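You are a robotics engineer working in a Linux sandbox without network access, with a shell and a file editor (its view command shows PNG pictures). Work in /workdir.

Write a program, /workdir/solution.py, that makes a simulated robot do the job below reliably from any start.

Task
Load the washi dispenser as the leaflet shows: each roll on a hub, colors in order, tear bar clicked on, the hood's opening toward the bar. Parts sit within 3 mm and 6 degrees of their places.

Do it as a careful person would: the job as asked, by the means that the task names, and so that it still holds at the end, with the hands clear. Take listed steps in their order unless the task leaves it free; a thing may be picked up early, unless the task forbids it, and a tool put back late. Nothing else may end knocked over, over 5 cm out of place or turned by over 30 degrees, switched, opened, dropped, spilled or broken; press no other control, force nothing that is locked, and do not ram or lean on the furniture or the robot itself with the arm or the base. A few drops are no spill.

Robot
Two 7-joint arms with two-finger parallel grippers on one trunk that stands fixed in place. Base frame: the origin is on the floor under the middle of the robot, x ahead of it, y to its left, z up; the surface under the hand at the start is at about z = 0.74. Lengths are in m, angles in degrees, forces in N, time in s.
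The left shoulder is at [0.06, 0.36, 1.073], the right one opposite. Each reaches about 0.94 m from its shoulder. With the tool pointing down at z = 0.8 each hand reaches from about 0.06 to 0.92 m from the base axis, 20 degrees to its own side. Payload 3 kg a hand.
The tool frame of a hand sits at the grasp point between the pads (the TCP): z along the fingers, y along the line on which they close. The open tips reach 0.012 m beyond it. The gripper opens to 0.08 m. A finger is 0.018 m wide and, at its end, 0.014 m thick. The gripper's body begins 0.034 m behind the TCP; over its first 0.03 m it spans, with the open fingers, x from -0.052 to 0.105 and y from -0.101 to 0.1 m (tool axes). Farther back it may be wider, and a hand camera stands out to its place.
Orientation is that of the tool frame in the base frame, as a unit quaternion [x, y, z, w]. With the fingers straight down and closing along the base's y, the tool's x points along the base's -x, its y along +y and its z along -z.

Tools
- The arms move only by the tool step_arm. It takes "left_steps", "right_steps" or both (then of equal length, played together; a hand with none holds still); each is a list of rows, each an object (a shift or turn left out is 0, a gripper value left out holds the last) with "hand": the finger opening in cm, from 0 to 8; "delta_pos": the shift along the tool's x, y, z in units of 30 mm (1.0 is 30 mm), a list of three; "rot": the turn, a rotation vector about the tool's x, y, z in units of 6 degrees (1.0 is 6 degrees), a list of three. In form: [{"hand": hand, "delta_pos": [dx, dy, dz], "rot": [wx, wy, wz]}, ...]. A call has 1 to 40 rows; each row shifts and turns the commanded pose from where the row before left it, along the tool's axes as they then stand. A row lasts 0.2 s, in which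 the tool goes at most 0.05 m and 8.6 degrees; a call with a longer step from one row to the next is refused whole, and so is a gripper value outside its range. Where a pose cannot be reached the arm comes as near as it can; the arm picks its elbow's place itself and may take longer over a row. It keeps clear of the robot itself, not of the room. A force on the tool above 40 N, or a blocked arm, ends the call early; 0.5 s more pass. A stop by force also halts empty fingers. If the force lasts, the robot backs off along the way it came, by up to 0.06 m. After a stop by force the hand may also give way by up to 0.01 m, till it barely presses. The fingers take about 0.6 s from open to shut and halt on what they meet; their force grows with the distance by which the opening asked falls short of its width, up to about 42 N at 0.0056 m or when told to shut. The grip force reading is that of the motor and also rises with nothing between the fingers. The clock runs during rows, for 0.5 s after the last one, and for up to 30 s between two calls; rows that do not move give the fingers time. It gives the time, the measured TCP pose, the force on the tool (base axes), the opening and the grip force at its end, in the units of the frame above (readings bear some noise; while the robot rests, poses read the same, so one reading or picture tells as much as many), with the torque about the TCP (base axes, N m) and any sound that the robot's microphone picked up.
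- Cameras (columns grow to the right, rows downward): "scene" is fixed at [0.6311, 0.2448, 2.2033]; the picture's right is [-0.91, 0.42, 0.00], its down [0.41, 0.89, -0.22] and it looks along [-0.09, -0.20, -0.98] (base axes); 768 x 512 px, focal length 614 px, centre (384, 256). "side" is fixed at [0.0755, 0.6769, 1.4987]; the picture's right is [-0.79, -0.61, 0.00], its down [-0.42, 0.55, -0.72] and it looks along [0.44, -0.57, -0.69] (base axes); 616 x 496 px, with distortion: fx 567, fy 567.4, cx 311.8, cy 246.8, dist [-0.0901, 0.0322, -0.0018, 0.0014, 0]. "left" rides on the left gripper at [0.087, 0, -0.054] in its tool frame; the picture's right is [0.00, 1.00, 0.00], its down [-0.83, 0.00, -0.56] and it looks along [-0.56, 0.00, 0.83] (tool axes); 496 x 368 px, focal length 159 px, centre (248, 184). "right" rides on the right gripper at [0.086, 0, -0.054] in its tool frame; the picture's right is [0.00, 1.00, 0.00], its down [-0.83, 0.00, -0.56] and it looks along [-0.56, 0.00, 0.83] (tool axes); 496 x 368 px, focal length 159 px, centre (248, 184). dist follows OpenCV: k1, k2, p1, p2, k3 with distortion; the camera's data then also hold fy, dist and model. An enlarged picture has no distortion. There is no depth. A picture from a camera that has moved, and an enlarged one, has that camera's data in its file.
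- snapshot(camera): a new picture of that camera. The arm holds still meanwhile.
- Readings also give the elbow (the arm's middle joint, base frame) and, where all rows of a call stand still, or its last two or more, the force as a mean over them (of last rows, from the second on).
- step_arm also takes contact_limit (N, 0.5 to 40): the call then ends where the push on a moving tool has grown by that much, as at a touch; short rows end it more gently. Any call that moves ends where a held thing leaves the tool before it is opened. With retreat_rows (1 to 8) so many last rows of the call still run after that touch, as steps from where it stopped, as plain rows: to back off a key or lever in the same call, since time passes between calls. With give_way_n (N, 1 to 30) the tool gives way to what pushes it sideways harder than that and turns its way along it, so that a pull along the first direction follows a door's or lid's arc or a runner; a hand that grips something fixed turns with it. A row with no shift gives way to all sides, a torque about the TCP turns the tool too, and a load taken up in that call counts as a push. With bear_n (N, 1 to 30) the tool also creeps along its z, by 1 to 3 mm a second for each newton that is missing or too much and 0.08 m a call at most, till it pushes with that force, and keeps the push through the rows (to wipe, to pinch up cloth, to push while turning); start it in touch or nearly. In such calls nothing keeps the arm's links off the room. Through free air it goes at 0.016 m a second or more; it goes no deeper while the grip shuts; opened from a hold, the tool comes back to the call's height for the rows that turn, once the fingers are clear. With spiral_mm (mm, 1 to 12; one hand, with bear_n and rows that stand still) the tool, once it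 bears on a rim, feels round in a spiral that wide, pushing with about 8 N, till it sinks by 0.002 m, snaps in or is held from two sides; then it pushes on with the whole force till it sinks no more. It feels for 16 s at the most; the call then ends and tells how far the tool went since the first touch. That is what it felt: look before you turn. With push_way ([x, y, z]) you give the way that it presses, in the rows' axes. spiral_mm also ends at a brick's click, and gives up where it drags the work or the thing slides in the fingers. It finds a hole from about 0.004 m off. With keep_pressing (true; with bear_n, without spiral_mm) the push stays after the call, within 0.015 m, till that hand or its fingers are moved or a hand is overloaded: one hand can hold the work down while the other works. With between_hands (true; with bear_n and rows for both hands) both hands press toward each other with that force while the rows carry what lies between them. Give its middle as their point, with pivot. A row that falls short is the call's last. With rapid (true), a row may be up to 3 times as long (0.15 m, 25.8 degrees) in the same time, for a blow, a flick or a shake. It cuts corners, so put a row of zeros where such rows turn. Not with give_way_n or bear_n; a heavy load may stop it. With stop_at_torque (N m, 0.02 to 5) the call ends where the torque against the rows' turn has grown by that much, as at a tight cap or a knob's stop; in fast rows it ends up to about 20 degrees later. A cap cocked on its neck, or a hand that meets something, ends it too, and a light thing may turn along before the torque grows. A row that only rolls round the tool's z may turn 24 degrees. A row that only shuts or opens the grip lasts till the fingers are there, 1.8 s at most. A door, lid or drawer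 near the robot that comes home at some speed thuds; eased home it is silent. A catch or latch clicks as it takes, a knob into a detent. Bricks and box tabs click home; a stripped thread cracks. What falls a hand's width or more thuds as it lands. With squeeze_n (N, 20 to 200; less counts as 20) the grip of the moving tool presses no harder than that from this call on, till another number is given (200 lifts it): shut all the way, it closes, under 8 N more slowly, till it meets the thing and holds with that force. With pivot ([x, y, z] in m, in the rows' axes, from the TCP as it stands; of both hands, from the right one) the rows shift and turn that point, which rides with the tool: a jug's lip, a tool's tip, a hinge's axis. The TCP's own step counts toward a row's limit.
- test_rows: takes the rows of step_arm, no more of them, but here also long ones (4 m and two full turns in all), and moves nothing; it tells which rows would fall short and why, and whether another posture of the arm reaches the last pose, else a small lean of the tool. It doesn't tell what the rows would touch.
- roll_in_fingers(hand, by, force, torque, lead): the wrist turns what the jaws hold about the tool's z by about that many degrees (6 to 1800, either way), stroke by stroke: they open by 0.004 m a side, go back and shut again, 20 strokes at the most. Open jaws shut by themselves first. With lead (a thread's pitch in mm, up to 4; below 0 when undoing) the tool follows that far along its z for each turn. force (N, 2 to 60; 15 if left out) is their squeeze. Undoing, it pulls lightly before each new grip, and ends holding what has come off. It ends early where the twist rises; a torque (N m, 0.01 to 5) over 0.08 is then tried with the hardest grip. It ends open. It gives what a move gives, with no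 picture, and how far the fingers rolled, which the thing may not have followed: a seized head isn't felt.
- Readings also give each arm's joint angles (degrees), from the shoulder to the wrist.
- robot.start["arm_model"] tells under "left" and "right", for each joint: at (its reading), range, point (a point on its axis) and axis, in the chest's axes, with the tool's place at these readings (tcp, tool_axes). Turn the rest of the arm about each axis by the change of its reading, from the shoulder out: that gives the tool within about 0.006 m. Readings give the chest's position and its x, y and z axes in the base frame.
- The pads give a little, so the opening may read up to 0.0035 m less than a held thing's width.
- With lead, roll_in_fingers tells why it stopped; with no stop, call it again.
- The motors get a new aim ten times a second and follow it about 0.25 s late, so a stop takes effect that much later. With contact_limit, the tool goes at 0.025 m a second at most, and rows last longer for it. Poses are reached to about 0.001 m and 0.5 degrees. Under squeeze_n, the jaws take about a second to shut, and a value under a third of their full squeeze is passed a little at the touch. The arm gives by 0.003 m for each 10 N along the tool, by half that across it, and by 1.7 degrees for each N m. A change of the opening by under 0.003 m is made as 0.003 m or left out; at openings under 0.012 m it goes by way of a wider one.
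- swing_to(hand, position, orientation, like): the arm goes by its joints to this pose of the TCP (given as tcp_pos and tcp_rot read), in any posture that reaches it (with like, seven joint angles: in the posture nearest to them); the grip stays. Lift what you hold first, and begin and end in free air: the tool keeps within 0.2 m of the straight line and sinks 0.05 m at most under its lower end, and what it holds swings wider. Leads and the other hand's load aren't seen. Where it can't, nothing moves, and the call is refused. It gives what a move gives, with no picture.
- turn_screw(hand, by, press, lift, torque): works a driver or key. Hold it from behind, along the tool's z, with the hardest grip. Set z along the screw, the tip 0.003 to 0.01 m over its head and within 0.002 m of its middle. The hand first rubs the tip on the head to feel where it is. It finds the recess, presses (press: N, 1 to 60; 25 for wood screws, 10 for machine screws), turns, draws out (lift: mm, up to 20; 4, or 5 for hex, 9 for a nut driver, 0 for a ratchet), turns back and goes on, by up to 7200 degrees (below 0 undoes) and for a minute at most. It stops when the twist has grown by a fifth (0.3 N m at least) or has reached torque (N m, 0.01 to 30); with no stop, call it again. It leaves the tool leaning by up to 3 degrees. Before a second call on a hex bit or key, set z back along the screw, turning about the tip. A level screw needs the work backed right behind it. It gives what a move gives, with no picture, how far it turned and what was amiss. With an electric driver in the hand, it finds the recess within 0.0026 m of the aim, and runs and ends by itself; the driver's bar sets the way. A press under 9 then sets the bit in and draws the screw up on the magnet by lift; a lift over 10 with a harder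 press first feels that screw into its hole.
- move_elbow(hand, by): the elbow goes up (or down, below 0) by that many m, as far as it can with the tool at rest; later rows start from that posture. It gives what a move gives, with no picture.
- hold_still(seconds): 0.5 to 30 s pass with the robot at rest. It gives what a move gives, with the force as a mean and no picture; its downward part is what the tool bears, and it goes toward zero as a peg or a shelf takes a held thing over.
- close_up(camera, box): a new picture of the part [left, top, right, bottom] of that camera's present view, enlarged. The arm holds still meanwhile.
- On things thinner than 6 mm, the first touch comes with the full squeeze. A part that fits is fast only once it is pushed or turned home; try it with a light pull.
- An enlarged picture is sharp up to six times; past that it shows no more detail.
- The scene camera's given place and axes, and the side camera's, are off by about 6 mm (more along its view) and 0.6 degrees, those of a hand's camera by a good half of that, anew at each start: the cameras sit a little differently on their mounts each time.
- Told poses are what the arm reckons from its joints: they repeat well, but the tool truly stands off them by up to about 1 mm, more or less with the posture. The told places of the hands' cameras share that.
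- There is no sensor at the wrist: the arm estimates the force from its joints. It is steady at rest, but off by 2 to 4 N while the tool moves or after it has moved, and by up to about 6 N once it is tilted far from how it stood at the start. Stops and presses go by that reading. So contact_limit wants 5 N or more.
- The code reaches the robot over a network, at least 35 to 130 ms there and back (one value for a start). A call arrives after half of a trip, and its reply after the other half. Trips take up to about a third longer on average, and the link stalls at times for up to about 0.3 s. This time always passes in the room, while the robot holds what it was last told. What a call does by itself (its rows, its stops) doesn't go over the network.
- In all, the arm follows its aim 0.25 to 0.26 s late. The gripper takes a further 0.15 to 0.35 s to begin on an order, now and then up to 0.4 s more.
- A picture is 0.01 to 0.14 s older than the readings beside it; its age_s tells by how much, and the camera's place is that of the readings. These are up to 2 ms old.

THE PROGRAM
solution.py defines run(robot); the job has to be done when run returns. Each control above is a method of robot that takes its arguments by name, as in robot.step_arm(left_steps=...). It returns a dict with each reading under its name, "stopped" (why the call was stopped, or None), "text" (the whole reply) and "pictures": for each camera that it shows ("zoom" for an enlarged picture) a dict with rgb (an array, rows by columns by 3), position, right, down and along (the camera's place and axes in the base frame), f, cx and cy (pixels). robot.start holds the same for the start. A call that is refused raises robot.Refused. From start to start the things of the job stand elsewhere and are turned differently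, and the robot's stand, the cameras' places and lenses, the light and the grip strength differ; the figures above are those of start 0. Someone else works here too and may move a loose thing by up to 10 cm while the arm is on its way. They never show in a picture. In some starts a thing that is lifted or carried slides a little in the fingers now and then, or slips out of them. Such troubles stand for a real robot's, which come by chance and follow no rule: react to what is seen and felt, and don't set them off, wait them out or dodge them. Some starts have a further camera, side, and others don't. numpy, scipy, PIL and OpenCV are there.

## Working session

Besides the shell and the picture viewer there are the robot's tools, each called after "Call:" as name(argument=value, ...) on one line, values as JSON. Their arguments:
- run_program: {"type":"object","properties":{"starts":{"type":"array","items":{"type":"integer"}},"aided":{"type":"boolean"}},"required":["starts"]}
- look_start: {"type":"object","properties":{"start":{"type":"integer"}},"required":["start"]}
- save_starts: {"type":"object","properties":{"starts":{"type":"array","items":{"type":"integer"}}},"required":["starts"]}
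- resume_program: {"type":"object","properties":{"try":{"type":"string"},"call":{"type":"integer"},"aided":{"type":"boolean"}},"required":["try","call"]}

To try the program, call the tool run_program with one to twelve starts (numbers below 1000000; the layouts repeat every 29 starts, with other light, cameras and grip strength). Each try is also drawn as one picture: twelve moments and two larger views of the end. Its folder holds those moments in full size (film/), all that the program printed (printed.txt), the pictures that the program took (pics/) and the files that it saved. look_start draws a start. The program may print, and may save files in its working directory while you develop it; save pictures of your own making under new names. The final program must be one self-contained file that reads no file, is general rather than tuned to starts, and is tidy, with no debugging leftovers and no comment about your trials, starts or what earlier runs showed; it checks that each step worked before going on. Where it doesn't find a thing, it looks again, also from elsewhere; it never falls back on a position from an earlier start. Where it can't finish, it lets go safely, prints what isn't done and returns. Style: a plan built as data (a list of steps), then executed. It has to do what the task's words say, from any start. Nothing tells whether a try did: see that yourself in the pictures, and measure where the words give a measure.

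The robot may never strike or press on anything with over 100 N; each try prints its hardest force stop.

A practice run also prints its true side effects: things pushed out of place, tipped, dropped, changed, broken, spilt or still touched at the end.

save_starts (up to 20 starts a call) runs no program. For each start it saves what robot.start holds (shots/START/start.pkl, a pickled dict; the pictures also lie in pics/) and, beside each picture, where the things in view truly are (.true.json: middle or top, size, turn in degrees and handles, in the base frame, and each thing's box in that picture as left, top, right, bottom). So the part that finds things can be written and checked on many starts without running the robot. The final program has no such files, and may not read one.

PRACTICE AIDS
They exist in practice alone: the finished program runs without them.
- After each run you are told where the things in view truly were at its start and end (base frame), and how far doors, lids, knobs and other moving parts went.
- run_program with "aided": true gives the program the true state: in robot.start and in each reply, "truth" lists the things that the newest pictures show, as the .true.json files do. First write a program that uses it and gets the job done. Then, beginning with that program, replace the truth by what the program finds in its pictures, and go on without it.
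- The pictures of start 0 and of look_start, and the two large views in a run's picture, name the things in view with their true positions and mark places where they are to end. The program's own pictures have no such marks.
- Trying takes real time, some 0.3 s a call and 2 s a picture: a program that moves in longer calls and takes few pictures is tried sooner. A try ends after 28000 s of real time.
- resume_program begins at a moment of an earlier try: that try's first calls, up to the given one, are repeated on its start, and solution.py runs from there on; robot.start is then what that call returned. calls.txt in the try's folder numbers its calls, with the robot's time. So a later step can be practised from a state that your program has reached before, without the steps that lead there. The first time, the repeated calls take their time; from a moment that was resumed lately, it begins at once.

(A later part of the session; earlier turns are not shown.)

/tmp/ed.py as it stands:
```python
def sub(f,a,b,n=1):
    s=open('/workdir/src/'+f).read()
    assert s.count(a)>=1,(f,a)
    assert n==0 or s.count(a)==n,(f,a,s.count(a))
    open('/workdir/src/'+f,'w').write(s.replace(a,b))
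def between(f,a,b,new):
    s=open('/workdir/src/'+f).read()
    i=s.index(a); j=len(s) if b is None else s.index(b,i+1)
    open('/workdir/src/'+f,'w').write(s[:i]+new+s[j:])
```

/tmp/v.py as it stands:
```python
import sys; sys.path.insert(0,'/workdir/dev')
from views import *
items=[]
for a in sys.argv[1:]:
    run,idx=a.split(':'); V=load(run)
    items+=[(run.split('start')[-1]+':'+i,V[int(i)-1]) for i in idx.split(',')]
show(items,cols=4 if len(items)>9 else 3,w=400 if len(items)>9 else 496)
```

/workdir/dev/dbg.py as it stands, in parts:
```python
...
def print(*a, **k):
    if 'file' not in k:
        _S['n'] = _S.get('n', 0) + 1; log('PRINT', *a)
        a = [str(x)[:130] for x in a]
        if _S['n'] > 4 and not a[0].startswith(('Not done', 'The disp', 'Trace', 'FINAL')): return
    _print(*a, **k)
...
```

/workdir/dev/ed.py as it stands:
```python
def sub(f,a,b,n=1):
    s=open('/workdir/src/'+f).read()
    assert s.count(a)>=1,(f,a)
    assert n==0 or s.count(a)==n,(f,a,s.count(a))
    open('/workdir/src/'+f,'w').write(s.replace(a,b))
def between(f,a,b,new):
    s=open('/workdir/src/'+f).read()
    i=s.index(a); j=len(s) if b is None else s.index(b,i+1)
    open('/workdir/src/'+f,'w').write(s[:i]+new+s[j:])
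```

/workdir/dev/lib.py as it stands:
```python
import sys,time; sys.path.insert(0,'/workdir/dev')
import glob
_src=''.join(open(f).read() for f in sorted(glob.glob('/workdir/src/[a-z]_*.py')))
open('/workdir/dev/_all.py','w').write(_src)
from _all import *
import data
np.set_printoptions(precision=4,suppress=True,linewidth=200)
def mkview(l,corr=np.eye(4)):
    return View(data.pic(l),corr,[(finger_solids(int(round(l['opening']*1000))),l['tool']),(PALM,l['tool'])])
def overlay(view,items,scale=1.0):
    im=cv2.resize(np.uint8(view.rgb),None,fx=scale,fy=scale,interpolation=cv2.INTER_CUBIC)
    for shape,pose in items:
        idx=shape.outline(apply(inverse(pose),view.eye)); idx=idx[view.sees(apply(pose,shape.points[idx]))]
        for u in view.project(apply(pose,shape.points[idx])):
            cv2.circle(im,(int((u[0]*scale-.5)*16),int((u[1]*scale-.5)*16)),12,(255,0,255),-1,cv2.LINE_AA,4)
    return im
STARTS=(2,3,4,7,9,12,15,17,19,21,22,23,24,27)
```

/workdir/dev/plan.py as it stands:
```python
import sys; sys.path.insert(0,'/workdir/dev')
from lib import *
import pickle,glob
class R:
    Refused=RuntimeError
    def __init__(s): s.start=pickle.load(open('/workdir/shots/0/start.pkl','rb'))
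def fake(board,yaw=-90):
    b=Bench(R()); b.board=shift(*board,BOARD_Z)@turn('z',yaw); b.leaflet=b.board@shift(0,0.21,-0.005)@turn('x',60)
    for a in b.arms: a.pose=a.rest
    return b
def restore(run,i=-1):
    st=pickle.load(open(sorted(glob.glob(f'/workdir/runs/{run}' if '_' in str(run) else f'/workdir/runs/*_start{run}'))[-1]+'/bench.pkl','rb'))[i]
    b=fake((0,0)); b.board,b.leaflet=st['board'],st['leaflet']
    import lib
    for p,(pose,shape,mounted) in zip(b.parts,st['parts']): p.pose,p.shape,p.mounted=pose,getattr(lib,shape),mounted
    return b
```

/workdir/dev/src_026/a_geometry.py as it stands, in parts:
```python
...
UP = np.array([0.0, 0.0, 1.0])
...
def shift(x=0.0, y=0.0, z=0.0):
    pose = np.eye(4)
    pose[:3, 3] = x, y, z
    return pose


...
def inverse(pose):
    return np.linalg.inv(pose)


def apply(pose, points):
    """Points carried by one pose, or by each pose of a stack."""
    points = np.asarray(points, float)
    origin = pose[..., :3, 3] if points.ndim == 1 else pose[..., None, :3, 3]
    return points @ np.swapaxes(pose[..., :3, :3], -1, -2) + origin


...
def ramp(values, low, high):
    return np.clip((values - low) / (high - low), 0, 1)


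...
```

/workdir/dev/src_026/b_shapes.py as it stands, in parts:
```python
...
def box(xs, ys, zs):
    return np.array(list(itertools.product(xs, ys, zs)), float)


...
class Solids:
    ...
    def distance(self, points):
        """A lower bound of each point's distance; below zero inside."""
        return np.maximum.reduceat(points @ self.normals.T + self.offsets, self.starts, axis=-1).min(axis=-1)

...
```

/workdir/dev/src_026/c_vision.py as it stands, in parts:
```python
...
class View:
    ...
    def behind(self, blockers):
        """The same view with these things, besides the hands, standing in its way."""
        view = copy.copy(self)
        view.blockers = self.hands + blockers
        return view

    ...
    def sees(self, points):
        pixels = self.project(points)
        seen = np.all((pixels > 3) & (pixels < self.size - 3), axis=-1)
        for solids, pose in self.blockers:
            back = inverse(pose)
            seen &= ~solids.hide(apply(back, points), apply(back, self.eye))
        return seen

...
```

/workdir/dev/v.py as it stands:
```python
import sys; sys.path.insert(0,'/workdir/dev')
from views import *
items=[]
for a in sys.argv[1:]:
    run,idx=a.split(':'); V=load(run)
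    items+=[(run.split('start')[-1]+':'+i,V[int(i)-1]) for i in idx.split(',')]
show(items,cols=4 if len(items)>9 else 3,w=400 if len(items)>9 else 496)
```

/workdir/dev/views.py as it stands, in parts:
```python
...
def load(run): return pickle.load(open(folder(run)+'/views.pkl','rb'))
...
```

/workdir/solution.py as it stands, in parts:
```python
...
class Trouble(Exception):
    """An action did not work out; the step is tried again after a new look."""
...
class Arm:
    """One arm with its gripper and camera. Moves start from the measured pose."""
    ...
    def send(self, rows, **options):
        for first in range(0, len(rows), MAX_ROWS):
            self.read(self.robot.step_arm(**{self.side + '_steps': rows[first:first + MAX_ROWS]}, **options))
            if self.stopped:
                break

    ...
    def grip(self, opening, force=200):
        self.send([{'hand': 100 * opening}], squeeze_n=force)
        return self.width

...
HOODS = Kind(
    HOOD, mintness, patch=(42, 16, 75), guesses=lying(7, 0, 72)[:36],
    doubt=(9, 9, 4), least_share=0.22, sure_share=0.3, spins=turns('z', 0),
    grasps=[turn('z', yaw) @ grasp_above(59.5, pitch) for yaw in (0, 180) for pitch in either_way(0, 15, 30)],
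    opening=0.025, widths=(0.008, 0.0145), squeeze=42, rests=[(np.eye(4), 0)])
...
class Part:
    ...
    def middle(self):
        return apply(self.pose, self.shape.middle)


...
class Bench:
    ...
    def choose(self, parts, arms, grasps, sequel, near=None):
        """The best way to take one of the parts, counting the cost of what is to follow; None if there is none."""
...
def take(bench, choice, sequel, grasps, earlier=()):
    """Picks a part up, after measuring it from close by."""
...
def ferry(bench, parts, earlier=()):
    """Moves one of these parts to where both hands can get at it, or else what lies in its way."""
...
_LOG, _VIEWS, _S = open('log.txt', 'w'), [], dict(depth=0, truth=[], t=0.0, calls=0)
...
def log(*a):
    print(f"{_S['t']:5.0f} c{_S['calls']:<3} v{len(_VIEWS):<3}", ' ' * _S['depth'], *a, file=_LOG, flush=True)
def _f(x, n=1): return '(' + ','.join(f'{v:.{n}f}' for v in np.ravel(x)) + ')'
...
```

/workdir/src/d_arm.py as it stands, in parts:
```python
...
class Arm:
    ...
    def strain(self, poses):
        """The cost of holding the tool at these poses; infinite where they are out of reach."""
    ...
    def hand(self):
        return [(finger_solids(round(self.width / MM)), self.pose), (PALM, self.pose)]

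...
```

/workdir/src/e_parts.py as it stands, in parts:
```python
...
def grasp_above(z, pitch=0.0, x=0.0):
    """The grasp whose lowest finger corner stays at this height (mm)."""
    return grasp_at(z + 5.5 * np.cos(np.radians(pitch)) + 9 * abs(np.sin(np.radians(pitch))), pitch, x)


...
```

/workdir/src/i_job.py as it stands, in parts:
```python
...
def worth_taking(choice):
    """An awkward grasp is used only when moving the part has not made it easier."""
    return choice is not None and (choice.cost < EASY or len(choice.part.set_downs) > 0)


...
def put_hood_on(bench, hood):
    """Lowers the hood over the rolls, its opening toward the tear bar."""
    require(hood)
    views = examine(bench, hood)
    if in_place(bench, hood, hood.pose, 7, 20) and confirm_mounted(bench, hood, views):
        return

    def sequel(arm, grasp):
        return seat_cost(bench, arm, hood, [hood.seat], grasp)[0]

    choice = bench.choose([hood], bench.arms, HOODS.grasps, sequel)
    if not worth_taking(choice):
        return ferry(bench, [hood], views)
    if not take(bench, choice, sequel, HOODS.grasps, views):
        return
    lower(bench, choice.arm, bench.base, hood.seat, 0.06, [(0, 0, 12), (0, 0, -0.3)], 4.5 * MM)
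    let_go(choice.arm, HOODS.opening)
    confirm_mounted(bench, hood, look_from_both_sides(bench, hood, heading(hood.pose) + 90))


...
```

```bash
cd /workdir; grep -n -v -E "unwind|test_rows|^        " runs/026_start83/log.txt | awk -F: '$1>340 && $1<372' | sed -E 's/ J\(.*//; s/ +/ /g' | cut -c1-150 | tail -16; cat > /tmp/t.py <<'E'
import sys; sys.path.insert(0,'/workdir/dev')
from plan import *
import views
S=pickle.load(open('/workdir/runs/026_start83/bench.pkl','rb')); print([s['t'] for s in S[-6:]])
b=restore('026_start83',-3); arm=b.arms[1]; V=views.load('026_start83'); r=V[134]
arm.pose,arm.width=r['tool'],r['width']; arm.load=part=b.hood; part.pose=r['load'][1]; arm.grasp=inverse(part.pose)@arm.pose
fixture=b.base; place=fixture.pose@part.seat; height=0.08
points = apply(fixture.pose, fixture.shape.points[::6])
points = points[part.shape.bulk.distance(apply(inverse(place), points)) < 0.02]
offsets = box(*[np.linspace(-0.14, 0.14, 15)] * 2, (0,))
tools = np.array([shift(*offset + height * UP) for offset in offsets]) @ place @ arm.grasp
lens = arm.lens.behind([(solids, inverse(arm.pose) @ pose) for solids, pose in [*arm.hand(), (part.shape.solids, part.pose)]])
shown = np.array([lens.sees(apply(inverse(tool), points)).mean() for tool in tools])
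print((shown.reshape(15,15)[::2,::2]*100).astype(int)); print(arm.strain(tools).reshape(15,15)[::2,::2].round(1))
E
python /tmp/t.py; python dev/v.py 026_start83:135,146
```

```text
348: 790 c608 v126 PRINT put the hood on: the hood is not where it was
349: 790 c608 v126 > withdraw
350: 800 c612 v126 travel r (0.712,-0.354,1.030) yaw0 lean8
351: 804 c614 v126 travel l (0.712,0.046,1.032) yaw-0 lean8
352: 804 c619 v131 survey 
361: 804 c619 v131 > put_hood_on hood
362: 810 c621 v131 travel r (0.550,-0.600,1.051) yaw0 lean0
363: 813 c623 v131 travel l (0.757,0.031,0.889) yaw48 lean12
364: 819 c626 v132 travel l (0.783,0.059,0.896) yaw-132 lean12
365: 819 c627 v133 examine HOOD:0.45 hood HOOD (0.782,0.064,0.786) t1 y152.5 err(-1.2,-0.1,0.5) T0 Y153.0 (0.03,0.56,-0.46,-0.02)
366: 819 c627 v133 choose hood right cost 4.7 (0.779,0.065,0.824) yaw-28 lean30
367: 825 c629 v133 travel l (0.551,0.601,1.050) yaw-0 lean0
368: 830 c631 v133 travel r (0.782,0.064,0.879) yaw-28 lean30
369: 830 c632 v134 inspect HOOD:0.40 hood HOOD (0.782,0.064,0.785) t0 y152.5 err(-1.2,0.1,0.4) T0 Y153.0
370: 830 c632 v134 choose hood right cost 4.9 (0.779,0.065,0.824) yaw-28 lean30
371: 835 c636 v134 feel short 0.9
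[734.5, 779.1, 819.2, 830.0, 883.3, 898.2]
[[ 0  0  2 14 10  9 11 17]
 [ 0  0  0  9  5  1  2  9]
 [ 0  0  0  0  0  0  0  0]
 [ 0  0  0  0  0  0  0  0]
 [ 0  0  0  0  0  0  0  0]
 [ 0  0  0  2  0  0  0  1]
 [ 0  0  0 13  5  1  4 12]
 [ 0  0  6 13  8 11 15 15]]
[[0.  0.  0.  0.  0.  0.  0.  0. ]
 [0.  0.  0.  0.  0.  0.  0.  0. ]
 [0.  0.  0.  0.  0.  0.  0.  0. ]
 [0.  0.  0.  0.  0.  0.  0.  0. ]
 [0.  0.  0.  0.  0.  0.  0.  0. ]
 [0.  0.  0.  0.  0.  0.  0.  0. ]
 [0.  0.  0.  0.  0.  0.  0.  0.3]
 [0.5 0.4 0.5 0.6 0.9 1.5 2.5 inf]]
```

View /tmp/s.png

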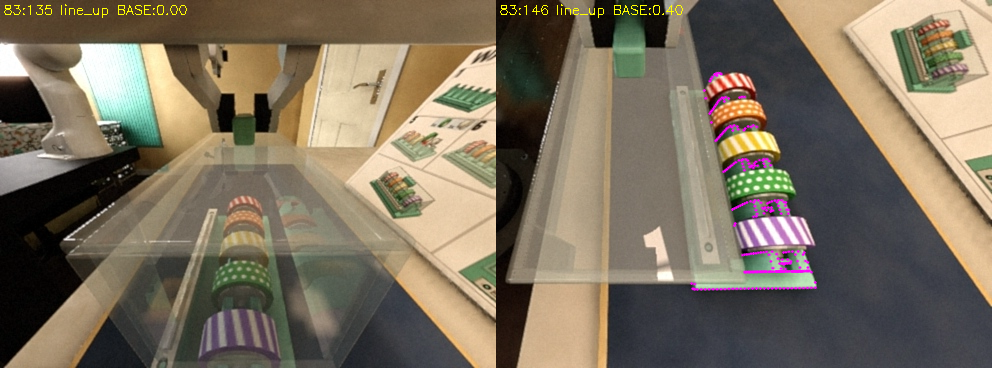

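```bash
cd /workdir; cat >> /tmp/t.py <<'E'
for pitch in (-30,-15,0,15,30):
    arm.grasp=grasp_above(59.5,pitch); part.pose=arm.pose@inverse(arm.grasp)
    offsets = box(*[np.linspace(-0.14, 0.14, 15)] * 2, (0,0.04))
    tools = np.array([shift(*offset + height * UP) for offset in offsets]) @ place @ arm.grasp
    lens = arm.lens.behind([(solids, inverse(arm.pose) @ pose) for solids, pose in [*arm.hand(), (part.shape.solids, part.pose)]])
    shown = np.array([lens.sees(apply(inverse(tool), points)).mean() for tool in tools])
    i=np.argmin(np.linalg.norm(offsets, axis=1) / 0.04 + 10 * ramp(shown, 0.7, 0.2)); print(pitch,shown.max().round(2),offsets[i],shown[i].round(2))
E
python /tmp/t.py | tail -5; grep -h -A3 "vantage" runs/02[246]_*/log.txt | grep -E "track BASE" | sed -E 's/.*BASE:([0-9.]+).*/\1/' | sort | uniq -c | head -8 | paste -s; grep -n -B8 "fingers missed" runs/026_start71/log.txt | grep -v -E "unwind|test_rows" | cut -c1-170;
```

```text
-30 0.2 [0. 0. 0.] 0.0
-15 0.94 [-0.12  0.    0.  ] 0.72
0 1.0 [0.1 0.  0. ] 0.86
15 1.0 [0.08 0.   0.  ] 0.79
30 1.0 [0.08 0.   0.  ] 0.85
      1 0.26	      1 0.27	      1 0.29	      1 0.30	      1 0.31	      2 0.33	      3 0.34	      1 0.35
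105-  247 c187 v54      inspect ROLL:0.86 roll 2 ROLL (0.670,0.090,0.757) t1 err(-0.6,0.2,0.3) T0
106-  247 c187 v54   > insert_hub roll 2
107-  247 c187 v54    choose hub right cost 0.1 (0.632,-0.206,0.782) yaw120 lean0
108-  252 c189 v54     travel l (0.550,0.600,1.050) yaw0 lean0 J(1,1,-28,121,1,58,-26)
109-  257 c191 v54    travel r (0.633,-0.205,0.839) yaw120 lean0 J(-13,31,28,117,-24,37,-89)
110-  257 c192 v55    inspect HUB:0.71 hub HUB (0.633,-0.208,0.763) t0 err(-0.1,0.3,0.3) T0
111-  257 c192 v55    choose hub right cost 0.1 (0.633,-0.208,0.779) yaw120 lean0
112-  262 c196 v55    feel short 0.7
113:  265 c198 v55    ! insert_hub the fingers missed the hub HUB:0.71
114:  265 c198 v55   PRINT put a hub into roll 2: the fingers missed the hub
```

```bash
cd /workdir; python - <<'E'
import sys; sys.path.insert(0,'/workdir/dev')
from ed import *
sub('i_job.py',"""    choice = bench.choose([hood], bench.arms, HOODS.grasps, sequel)
    if not worth_taking(choice):
        return ferry(bench, [hood], views)
    if not take(bench, choice, sequel, HOODS.grasps, views):""","""    grasps = [grasp for grasp in HOODS.grasps if grasp[2, 0] > -0.4]  # from lower down, the hood hides the base
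    choice = bench.choose([hood], bench.arms, grasps, sequel)
    if not worth_taking(choice):
        return ferry(bench, [hood], views)
    if not take(bench, choice, sequel, grasps, views):""")
E
cat > dev/drop.py <<'E'
# practice only: let go of a part once while it is carried toward the base
_seed = None
_PENDING = {}
_vant = vantage
def vantage(bench, arm, fixture, seat, height):
    global _seed
    r = _vant(bench, arm, fixture, seat, height)
    if _seed is None:
        _seed = np.random.default_rng(int(abs(bench.base.pose[0, 3] * 1e3)) + int(abs(bench.base.pose[1, 3] * 1e3)) // 20)
        for k in DROP: _PENDING[k] = _seed.uniform(0.6, 1.5)
    key = arm.load.name
    if key in _PENDING and fixture is bench.base: _S['drop'] = _PENDING.pop(key)
    return r
_move = Arm.move
def _move2(self, *path, opening=None):
    if self.load and _S.get('drop') is not None:
        if _S['drop'] > 1: _S['drop'] = (_S['drop'] - 1) * 2
        else:
            rows = self.rows(path, 0.03, 8.0); k = max(int(len(rows) * _S.pop('drop')), 1)
            w = self.width
            self.send(rows[:k]); self.send([{'hand': 100 * (w + 0.012)}] + [{}] * 4); self.grip(0)
            log('DROPPED', self.load.name, _f(self.load.middle(), 3))
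            raise Trouble('practice drop')
    return _move(self, *path, opening=opening)
Arm.move = _move2
E
dev/build.sh; (echo "DROP=['tear bar','hood']"; cat dev/drop.py) >> solution.py
```

```text
2037 solution.py
```

Call:
run_program(starts=[85,86,87,88,89,90,91,92], aided=true)

```text
start 85: the program ran to its end; ended at 1034 s after 745 calls; force stops 0; side effects: none; picture: runs/027_start85/film.png
truly, at the start (base frame, m): dispenser base middle [0.612, 0.05, 0.773], turned -90.0 degrees; tape hub middle [0.778, -0.142, 0.755], turned -92.0 degrees; wide washi roll middle [0.49, 0.406, 0.757], turned -86.0 degrees; tape hub middle [0.562, -0.291, 0.763], turned 12.0 degrees; wide washi roll middle [0.516, 0.321, 0.757], turned -150.0 degrees; tape hub middle [0.483, -0.361, 0.755], turned 13.0 degrees; wide washi roll middle [0.641, 0.211, 0.757], turned 141.0 degrees; tape hub middle [0.481, -0.033, 0.763], turned 31.0 degrees; wide washi roll middle [0.469, 0.085, 0.757], turned 9.0 degrees; tape hub middle [0.462, -0.188, 0.763], turned -31.0 degrees; wide washi roll middle [0.714, 0.124, 0.757], turned 32.0 degrees; dispenser hood middle [0.755, 0.365, 0.783], turned -163.0 degrees; tear bar middle [0.648, -0.22, 0.762], turned -62.0 degrees; dispenser board middle [0.6, 0.05, 0.749], turned -90.0 degrees
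truly, at the end (base frame, m): dispenser base middle [0.612, 0.05, 0.773], turned -90.0 degrees; tape hub middle [0.62, -0.016, 0.789], turned 0.0 degrees; wide washi roll middle [0.619, 0.114, 0.788], turned -180.0 degrees; tape hub middle [0.62, 0.05, 0.789], turned -180.0 degrees; wide washi roll middle [0.62, 0.081, 0.788], turned 180.0 degrees; tape hub middle [0.619, 0.018, 0.789], turned 0.0 degrees; wide washi roll middle [0.62, 0.049, 0.788], turned -180.0 degrees; tape hub middle [0.62, 0.114, 0.789], turned 0.0 degrees; wide washi roll middle [0.619, 0.018, 0.788], turned 0.0 degrees; tape hub middle [0.62, 0.082, 0.789], turned -180.0 degrees; wide washi roll middle [0.62, -0.016, 0.788], turned 1.0 degrees; dispenser hood middle [0.755, 0.365, 0.783], turned -163.0 degrees; tear bar middle [0.575, 0.05, 0.783], turned -90.0 degrees; burnisher middle [0.485, -0.64, 0.752], turned -86.0 degrees; caddy middle [0.635, -0.68, 0.757], turned -90.0 degrees
click the tear bar on: practice drop
click the tear bar on: no hand can get at the tear bar
click the tear bar on: no hand can get at the tear bar
click the tear bar on: the tear bar is not where it was
Not done: click the tear bar on; put the hood on

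start 86: the program ran to its end; ended at 1002 s after 742 calls; force stops 0; side effects: none; picture: runs/027_start86/film.png
truly, at the start (base frame, m): dispenser base middle [0.652, -0.073, 0.773], turned -89.0 degrees; tape hub middle [0.739, 0.026, 0.763], turned 104.0 degrees; wide washi roll middle [0.778, -0.073, 0.757], turned -22.0 degrees; tape hub middle [0.539, -0.421, 0.763], turned 90.0 degrees; wide washi roll middle [0.484, -0.091, 0.755], turned 12.0 degrees; tape hub middle [0.669, -0.404, 0.763], turned 87.0 degrees; wide washi roll middle [0.57, 0.169, 0.757], turned 58.0 degrees; tape hub middle [0.632, -0.243, 0.763], turned 96.0 degrees; wide washi roll middle [0.522, 0.269, 0.757], turned -57.0 degrees; tape hub middle [0.507, -0.36, 0.763], turned 48.0 degrees; wide washi roll middle [0.569, -0.144, 0.757], turned -173.0 degrees; dispenser hood middle [0.78, 0.287, 0.781], turned 138.0 degrees; tear bar middle [0.757, -0.373, 0.755], turned -78.0 degrees; dispenser board middle [0.64, -0.073, 0.749], turned -89.0 degrees
truly, at the end (base frame, m): dispenser base middle [0.652, -0.073, 0.773], turned -89.0 degrees; tape hub middle [0.66, -0.041, 0.789], turned -179.0 degrees; wide washi roll middle [0.659, -0.009, 0.788], turned 175.0 degrees; tape hub middle [0.66, -0.074, 0.789], turned 1.0 degrees; wide washi roll middle [0.659, -0.041, 0.788], turned 1.0 degrees; tape hub middle [0.659, -0.009, 0.789], turned 1.0 degrees; wide washi roll middle [0.66, -0.074, 0.788], turned 1.0 degrees; tape hub middle [0.661, -0.138, 0.789], turned 1.0 degrees; wide washi roll middle [0.661, -0.106, 0.788], turned 1.0 degrees; tape hub middle [0.661, -0.106, 0.789], turned 1.0 degrees; wide washi roll middle [0.661, -0.138, 0.788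], turned -179.0 degrees; dispenser hood middle [0.78, 0.287, 0.781], turned 138.0 degrees; tear bar middle [0.595, -0.053, 0.755], turned 91.0 degrees; burnisher middle [0.535, -0.79, 0.752], turned -86.0 degrees; caddy middle [0.685, -0.83, 0.757], turned -90.0 degrees
click the tear bar on: practice drop
click the tear bar on: no hand can get at the tear bar
click the tear bar on: no hand can get at the tear bar
click the tear bar on: no hand can get at the tear bar
Not done: click the tear bar on; put the hood on

start 87: the program ran to its end; ended at 980 s after 729 calls; force stops 0; side effects: none; picture: runs/027_start87/film.png
truly, at the start (base frame, m): dispenser base middle [0.509, 0.015, 0.773], turned 153.0 degrees; tape hub middle [0.518, 0.221, 0.763], turned 37.0 degrees; wide washi roll middle [0.453, 0.153, 0.757], turned 3.0 degrees; tape hub middle [0.429, -0.326, 0.763], turned -22.0 degrees; wide washi roll middle [0.443, 0.322, 0.757], turned -46.0 degrees; tape hub middle [0.655, -0.189, 0.763], turned 115.0 degrees; wide washi roll middle [0.664, 0.243, 0.757], turned 114.0 degrees; tape hub middle [0.55, -0.106, 0.763], turned -123.0 degrees; wide washi roll middle [0.421, 0.399, 0.757], turned 2.0 degrees; tape hub middle [0.487, -0.342, 0.754], turned 74.0 degrees; wide washi roll middle [0.487, 0.433, 0.756], turned 12.0 degrees; dispenser hood middle [0.704, 0.358, 0.783], turned 16.0 degrees; tear bar middle [0.609, -0.287, 0.755], turned 174.0 degrees; dispenser board middle [0.553, 0.049, 0.749], turned -89.0 degrees; dispenser leaflet middle [0.864, 0.051, 0.873], turned -87.0 degrees
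truly, at the end (base frame, m): dispenser base middle [0.509, 0.015, 0.773], turned 153.0 degrees; tape hub middle [0.563, -0.021, 0.789], turned 63.0 degrees; wide washi roll middle [0.563, -0.02, 0.788], turned -117.0 degrees; tape hub middle [0.477, 0.023, 0.789], turned -117.0 degrees; wide washi roll middle [0.534, -0.006, 0.788], turned -117.0 degrees; tape hub middle [0.534, -0.006, 0.789], turned 63.0 degrees; wide washi roll middle [0.505, 0.008, 0.788], turned 63.0 degrees; tape hub middle [0.506, 0.008, 0.789], turned 63.0 degrees; wide washi roll middle [0.476, 0.023, 0.788], turned 63.0 degrees; tape hub middle [0.447, 0.038, 0.789], turned -117.0 degrees; wide washi roll middle [0.447, 0.038, 0.788], turned 63.0 degrees; dispenser hood middle [0.704, 0.358, 0.783], turned 16.0 degrees; tear bar middle [0.524, 0.089, 0.755], turned 153.0 degrees; caddy middle [0.585, -0.68, 0.757], turned -90.0 degrees; burnisher middle [0.435, -0.64, 0.752], turned -86.0 degrees
click the tear bar on: practice drop
click the tear bar on: no hand can get at the tear bar
click the tear bar on: no hand can get at the tear bar
click the tear bar on: no hand can get at the tear bar
Not done: click the tear bar on; put the hood on

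start 88: the program ran to its end; ended at 1190 s after 810 calls; force stops 0; side effects: none; picture: runs/027_start88/film.png
truly, at the start (base frame, m): dispenser base middle [0.484, 0.036, 0.773], turned 175.0 degrees; tape hub middle [0.634, 0.075, 0.763], turned -39.0 degrees; wide washi roll middle [0.507, 0.232, 0.757], turned -70.0 degrees; tape hub middle [0.533, -0.265, 0.763], turned -103.0 degrees; wide washi roll middle [0.372, 0.358, 0.757], turned -94.0 degrees; tape hub middle [0.37, -0.345, 0.754], turned -54.0 degrees; wide washi roll middle [0.667, 0.178, 0.753], turned 81.0 degrees; tape hub middle [0.633, -0.005, 0.763], turned 53.0 degrees; wide washi roll middle [0.488, 0.408, 0.757], turned -68.0 degrees; tape hub middle [0.399, -0.295, 0.763], turned 79.0 degrees; wide washi roll middle [0.342, 0.217, 0.755], turned -48.0 degrees; dispenser hood middle [0.59, 0.295, 0.785], turned -90.0 degrees; tear bar middle [0.605, -0.218, 0.76], turned -85.0 degrees; dispenser leaflet middle [0.809, 0.037, 0.873], turned -88.0 degrees; dispenser board middle [0.5, 0.05, 0.749], turned -90.0 degrees
truly, at the end (base frame, m): dispenser base middle [0.484, 0.036, 0.773], turned 175.0 degrees; tape hub middle [0.547, 0.023, 0.789], turned 85.0 degrees; wide washi roll middle [0.547, 0.023, 0.788], turned 85.0 degrees; tape hub middle [0.483, 0.028, 0.789], turned 86.0 degrees; wide washi roll middle [0.514, 0.025, 0.788], turned -95.0 degrees; tape hub middle [0.45, 0.03, 0.789], turned 85.0 degrees; wide washi roll middle [0.483, 0.028, 0.788], turned -94.0 degrees; tape hub middle [0.515, 0.025, 0.789], turned 85.0 degrees; wide washi roll middle [0.449, 0.03, 0.788], turned -95.0 degrees; tape hub middle [0.417, 0.033, 0.789],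 turned 85.0 degrees; wide washi roll middle [0.417, 0.033, 0.788], turned 85.0 degrees; dispenser hood middle [0.59, 0.295, 0.785], turned -90.0 degrees; tear bar middle [0.49, 0.17, 0.755], turned 150.0 degrees; caddy middle [0.535, -0.68, 0.757], turned -90.0 degrees; burnisher middle [0.385, -0.64, 0.752], turned -86.0 degrees
click the tear bar on: practice drop
Not done: click the tear bar on; put the hood on

start 89: the program ran to its end; ended at 1099 s after 803 calls; force stops 0; side effects: none; picture: runs/027_start89/film.png
truly, at the start (base frame, m): dispenser base middle [0.57, 0.029, 0.773], turned 138.0 degrees; tape hub middle [0.439, -0.354, 0.755], turned 13.0 degrees; wide washi roll middle [0.728, -0.012, 0.757], turned -57.0 degrees; tape hub middle [0.625, -0.208, 0.763], turned -121.0 degrees; wide washi roll middle [0.756, 0.156, 0.755], turned 38.0 degrees; tape hub middle [0.555, -0.266, 0.763], turned 116.0 degrees; wide washi roll middle [0.435, 0.3, 0.753], turned 112.0 degrees; tape hub middle [0.534, -0.134, 0.763], turned 20.0 degrees; wide washi roll middle [0.513, 0.438, 0.755], turned -121.0 degrees; tape hub middle [0.721, -0.177, 0.763], turned 172.0 degrees; wide washi roll middle [0.543, 0.246, 0.757], turned 159.0 degrees; dispenser hood middle [0.66, 0.293, 0.785], turned 81.0 degrees; tear bar middle [0.68, -0.195, 0.763], turned -90.0 degrees; dispenser board middle [0.6, 0.05, 0.749], turned -90.0 degrees
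truly, at the end (base frame, m): dispenser base middle [0.57, 0.029, 0.773], turned 138.0 degrees; tape hub middle [0.516, 0.067, 0.789], turned -132.0 degrees; wide washi roll middle [0.613, -0.02, 0.788], turned 48.0 degrees; tape hub middle [0.59, 0.002, 0.789], turned 48.0 degrees; wide washi roll middle [0.59, 0.002, 0.788], turned 48.0 degrees; tape hub middle [0.54, 0.045, 0.789], turned 48.0 degrees; wide washi roll middle [0.565, 0.024, 0.788], turned 48.0 degrees; tape hub middle [0.565, 0.024, 0.789], turned 48.0 degrees; wide washi roll middle [0.54, 0.046, 0.788], turned 48.0 degrees; tape hub middle [0.613, -0.02, 0.789], turned 48.0 degrees; wide washi roll middle [0.516, 0.067, 0.788], turned 48.0 degrees; dispenser hood middle [0.591, 0.21, 0.785], turned 0.0 degrees; tear bar middle [0.614, 0.077, 0.755], turned -41.0 degrees; burnisher middle [0.485, -0.64, 0.752], turned -86.0 degrees; caddy middle [0.635, -0.68, 0.757], turned -90.0 degrees
hang roll 5 in its bay: the right arm has no way to its goal
click the tear bar on: practice drop
Not done: click the tear bar on; put the hood on

start 90: the program ran to its end; ended at 1349 s after 1113 calls; force stops 0; side effects: none; picture: runs/027_start90/film.png
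truly, at the start (base frame, m): dispenser base middle [0.475, -0.162, 0.773], turned -174.0 degrees; tape hub middle [0.617, -0.258, 0.763], turned -174.0 degrees; wide washi roll middle [0.54, 0.112, 0.757], turned -133.0 degrees; tape hub middle [0.533, -0.449, 0.763], turned -141.0 degrees; wide washi roll middle [0.345, 0.082, 0.756], turned -37.0 degrees; tape hub middle [0.439, -0.507, 0.755], turned -131.0 degrees; wide washi roll middle [0.367, -0.027, 0.757], turned -176.0 degrees; tape hub middle [0.317, -0.306, 0.754], turned -88.0 degrees; wide washi roll middle [0.385, 0.232, 0.757], turned 89.0 degrees; tape hub middle [0.442, -0.372, 0.763], turned -151.0 degrees; wide washi roll middle [0.655, 0.104, 0.756], turned -48.0 degrees; dispenser hood middle [0.522, 0.267, 0.785], turned 163.0 degrees; tear bar middle [0.381, -0.492, 0.756], turned -100.0 degrees; dispenser board middle [0.5, -0.1, 0.749], turned -90.0 degrees; dispenser leaflet middle [0.812, -0.114, 0.873], turned -92.0 degrees; burnisher middle [0.385, -0.79, 0.752], turned -86.0 degrees
truly, at the end (base frame, m): dispenser base middle [0.476, -0.163, 0.773], turned -175.0 degrees; tape hub middle [0.541, -0.165, 0.789], turned 94.0 degrees; wide washi roll middle [0.541, -0.165, 0.788], turned 94.0 degrees; tape hub middle [0.509, -0.169, 0.789], turned -85.0 degrees; wide washi roll middle [0.509, -0.169, 0.788], turned 95.0 degrees; tape hub middle [0.475, -0.171, 0.789], turned 95.0 degrees; wide washi roll middle [0.475, -0.171, 0.788], turned -85.0 degrees; tape hub middle [0.411, -0.177, 0.789], turned 95.0 degrees; wide washi roll middle [0.443, -0.173, 0.788], turned 95.0 degrees; tape hub middle [0.443, -0.173, 0.789], turned -85.0 degrees; wide washi roll middle [0.411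, -0.177, 0.788], turned 95.0 degrees; dispenser hood middle [0.522, 0.267, 0.785], turned 163.0 degrees; tear bar middle [0.473, -0.126, 0.783], turned 5.0 degrees; caddy middle [0.535, -0.83, 0.757], turned -90.0 degrees; burnisher middle [0.385, -0.79, 0.752], turned -86.0 degrees
put a hub into roll 3: the hub is not where it was
click the tear bar on: practice drop
click the tear bar on: no hand can get at the tear bar
click the tear bar on: no hand can get at the tear bar
Not done: click the tear bar on; put the hood on

start 91: the program ran to its end; ended at 1201 s after 1002 calls; force stops 0; side effects: none; picture: runs/027_start91/film.png
truly, at the start (base frame, m): dispenser base middle [0.568, -0.021, 0.773], turned -90.0 degrees; tape hub middle [0.654, -0.138, 0.763], turned 179.0 degrees; wide washi roll middle [0.471, -0.094, 0.757], turned -37.0 degrees; tape hub middle [0.515, -0.381, 0.763], turned 6.0 degrees; wide washi roll middle [0.393, 0.294, 0.754], turned 172.0 degrees; tape hub middle [0.455, -0.311, 0.763], turned -23.0 degrees; wide washi roll middle [0.566, 0.297, 0.757], turned -59.0 degrees; tape hub middle [0.555, -0.189, 0.763], turned 94.0 degrees; wide washi roll middle [0.472, 0.349, 0.757], turned 82.0 degrees; tape hub middle [0.581, -0.386, 0.763], turned 16.0 degrees; wide washi roll middle [0.666, 0.0, 0.757], turned -144.0 degrees; dispenser hood middle [0.678, 0.312, 0.784], turned -79.0 degrees; tear bar middle [0.579, -0.32, 0.762], turned -14.0 degrees; dispenser board middle [0.556, -0.021, 0.749], turned -90.0 degrees; dispenser leaflet middle [0.867, -0.073, 0.873], turned -83.0 degrees; burnisher middle [0.435, -0.69, 0.752], turned -86.0 degrees
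truly, at the end (base frame, m): dispenser base middle [0.57, -0.021, 0.773], turned -90.0 degrees; tape hub middle [0.579, 0.011, 0.789], turned 180.0 degrees; wide washi roll middle [0.579, 0.043, 0.788], turned 0.0 degrees; tape hub middle [0.578, -0.087, 0.789], turned 180.0 degrees; wide washi roll middle [0.579, 0.01, 0.788], turned 0.0 degrees; tape hub middle [0.578, -0.054, 0.789], turned 0.0 degrees; wide washi roll middle [0.578, -0.021, 0.788], turned -180.0 degrees; tape hub middle [0.579, 0.043, 0.789], turned 0.0 degrees; wide washi roll middle [0.578, -0.054, 0.788], turned 179.0 degrees; tape hub middle [0.578, -0.021, 0.789], turned 0.0 degrees; wide washi roll middle [0.579, -0.087, 0.788], turned 180.0 degrees; dispenser hood middle [0.678, 0.312, 0.784], turned -79.0 degrees; tear bar middle [0.533, -0.021, 0.783], turned -90.0 degrees; caddy middle [0.585, -0.73, 0.757], turned -90.0 degrees; burnisher middle [0.435, -0.69, 0.752], turned -86.0 degrees
put a hub into roll 4: the fingers missed the hub
click the tear bar on: practice drop
click the tear bar on: no hand can get at the tear bar
click the tear bar on: the tear bar is not where it was
Not done: click the tear bar on; put the hood on

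start 92: the program ran to its end; ended at 1240 s after 1076 calls; force stops 0; side effects: none; picture: runs/027_start92/film.png
truly, at the start (base frame, m): dispenser base middle [0.606, 0.162, 0.773], turned 103.0 degrees; tape hub middle [0.478, 0.105, 0.763], turned -46.0 degrees; wide washi roll middle [0.441, 0.348, 0.755], turned 10.0 degrees; tape hub middle [0.731, -0.127, 0.763], turned 95.0 degrees; wide washi roll middle [0.763, 0.2, 0.754], turned 2.0 degrees; tape hub middle [0.481, -0.296, 0.754], turned 103.0 degrees; wide washi roll middle [0.484, 0.18, 0.757], turned -18.0 degrees; tape hub middle [0.487, -0.113, 0.763], turned -12.0 degrees; wide washi roll middle [0.562, 0.354, 0.757], turned -171.0 degrees; tape hub middle [0.581, -0.257, 0.763], turned -132.0 degrees; wide washi roll middle [0.571, 0.443, 0.757], turned 104.0 degrees; dispenser hood middle [0.716, 0.386, 0.785], turned 59.0 degrees; tear bar middle [0.68, -0.145, 0.763], turned -90.0 degrees; dispenser board middle [0.6, 0.1, 0.749], turned -90.0 degrees; dispenser leaflet middle [0.916, 0.115, 0.873], turned -89.0 degrees
truly, at the end (base frame, m): dispenser base middle [0.606, 0.162, 0.773], turned 103.0 degrees; tape hub middle [0.612, 0.098, 0.789], turned 12.0 degrees; wide washi roll middle [0.612, 0.098, 0.788], turned 12.0 degrees; tape hub middle [0.605, 0.129, 0.789], turned -167.0 degrees; wide washi roll middle [0.605, 0.13, 0.788], turned -167.0 degrees; tape hub middle [0.598, 0.161, 0.789], turned -167.0 degrees; wide washi roll middle [0.598, 0.161, 0.788], turned -167.0 degrees; tape hub middle [0.59, 0.193, 0.789], turned 13.0 degrees; wide washi roll middle [0.59, 0.193, 0.788], turned 13.0 degrees; tape hub middle [0.583, 0.224, 0.789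], turned 12.0 degrees; wide washi roll middle [0.583, 0.224, 0.788], turned -168.0 degrees; dispenser hood middle [0.716, 0.386, 0.785], turned 59.0 degrees; tear bar middle [0.642, 0.17, 0.783], turned -77.0 degrees; burnisher middle [0.485, -0.59, 0.752], turned -86.0 degrees; caddy middle [0.635, -0.63, 0.757], turned -90.0 degrees
click the tear bar on: practice drop
click the tear bar on: the tear bar is not where it was
click the tear bar on: no hand can get at the tear bar
click the tear bar on: the tear bar is not where it was
Not done: click the tear bar on; put the hood on
```

```bash
cd /workdir; ls; ls runs | tail -20; wc -l src/*; cat dev/build.sh; cat dev/drop.py
```

```text
dev
dump.py
mont.py
pics
runs
shots
solution.py
src
start0
026_start70
026_start71
026_start72
026_start74
026_start75
026_start76
026_start77
026_start78
026_start80
026_start82
026_start83
026_start96
027_start85
027_start86
027_start87
027_start88
027_start89
027_start90
027_start91
027_start92
  127 src/a_geometry.py
  209 src/b_shapes.py
  326 src/c_vision.py
  171 src/d_arm.py
  111 src/e_parts.py
  191 src/f_bench.py
  319 src/g_finding.py
  244 src/h_handling.py
  228 src/i_job.py
 1926 total
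#!/bin/sh
cd /workdir
if [ "$1" = final ]; then cat src/[a-z]_*.py > solution.py; else cat src/[a-z]_*.py dev/dbg.py > solution.py; fi
python -c "import ast;ast.parse(open('solution.py').read())" && wc -l solution.py
# practice only: let go of a part once while it is carried toward the base
_seed = None
_PENDING = {}
_vant = vantage
def vantage(bench, arm, fixture, seat, height):
    global _seed
    r = _vant(bench, arm, fixture, seat, height)
    if _seed is None:
        _seed = np.random.default_rng(int(abs(bench.base.pose[0, 3] * 1e3)) + int(abs(bench.base.pose[1, 3] * 1e3)) // 20)
        for k in DROP: _PENDING[k] = _seed.uniform(0.6, 1.5)
    key = arm.load.name
    if key in _PENDING and fixture is bench.base: _S['drop'] = _PENDING.pop(key)
    return r
_move = Arm.move
def _move2(self, *path, opening=None):
    if self.load and _S.get('drop') is not None:
        if _S['drop'] > 1: _S['drop'] = (_S['drop'] - 1) * 2
        else:
            rows = self.rows(path, 0.03, 8.0); k = max(int(len(rows) * _S.pop('drop')), 1)
            w = self.width
            self.send(rows[:k]); self.send([{'hand': 100 * (w + 0.012)}] + [{}] * 4); self.grip(0)
            log('DROPPED', self.load.name, _f(self.load.middle(), 3))
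            raise Trouble('practice drop')
    return _move(self, *path, opening=opening)
Arm.move = _move2
```

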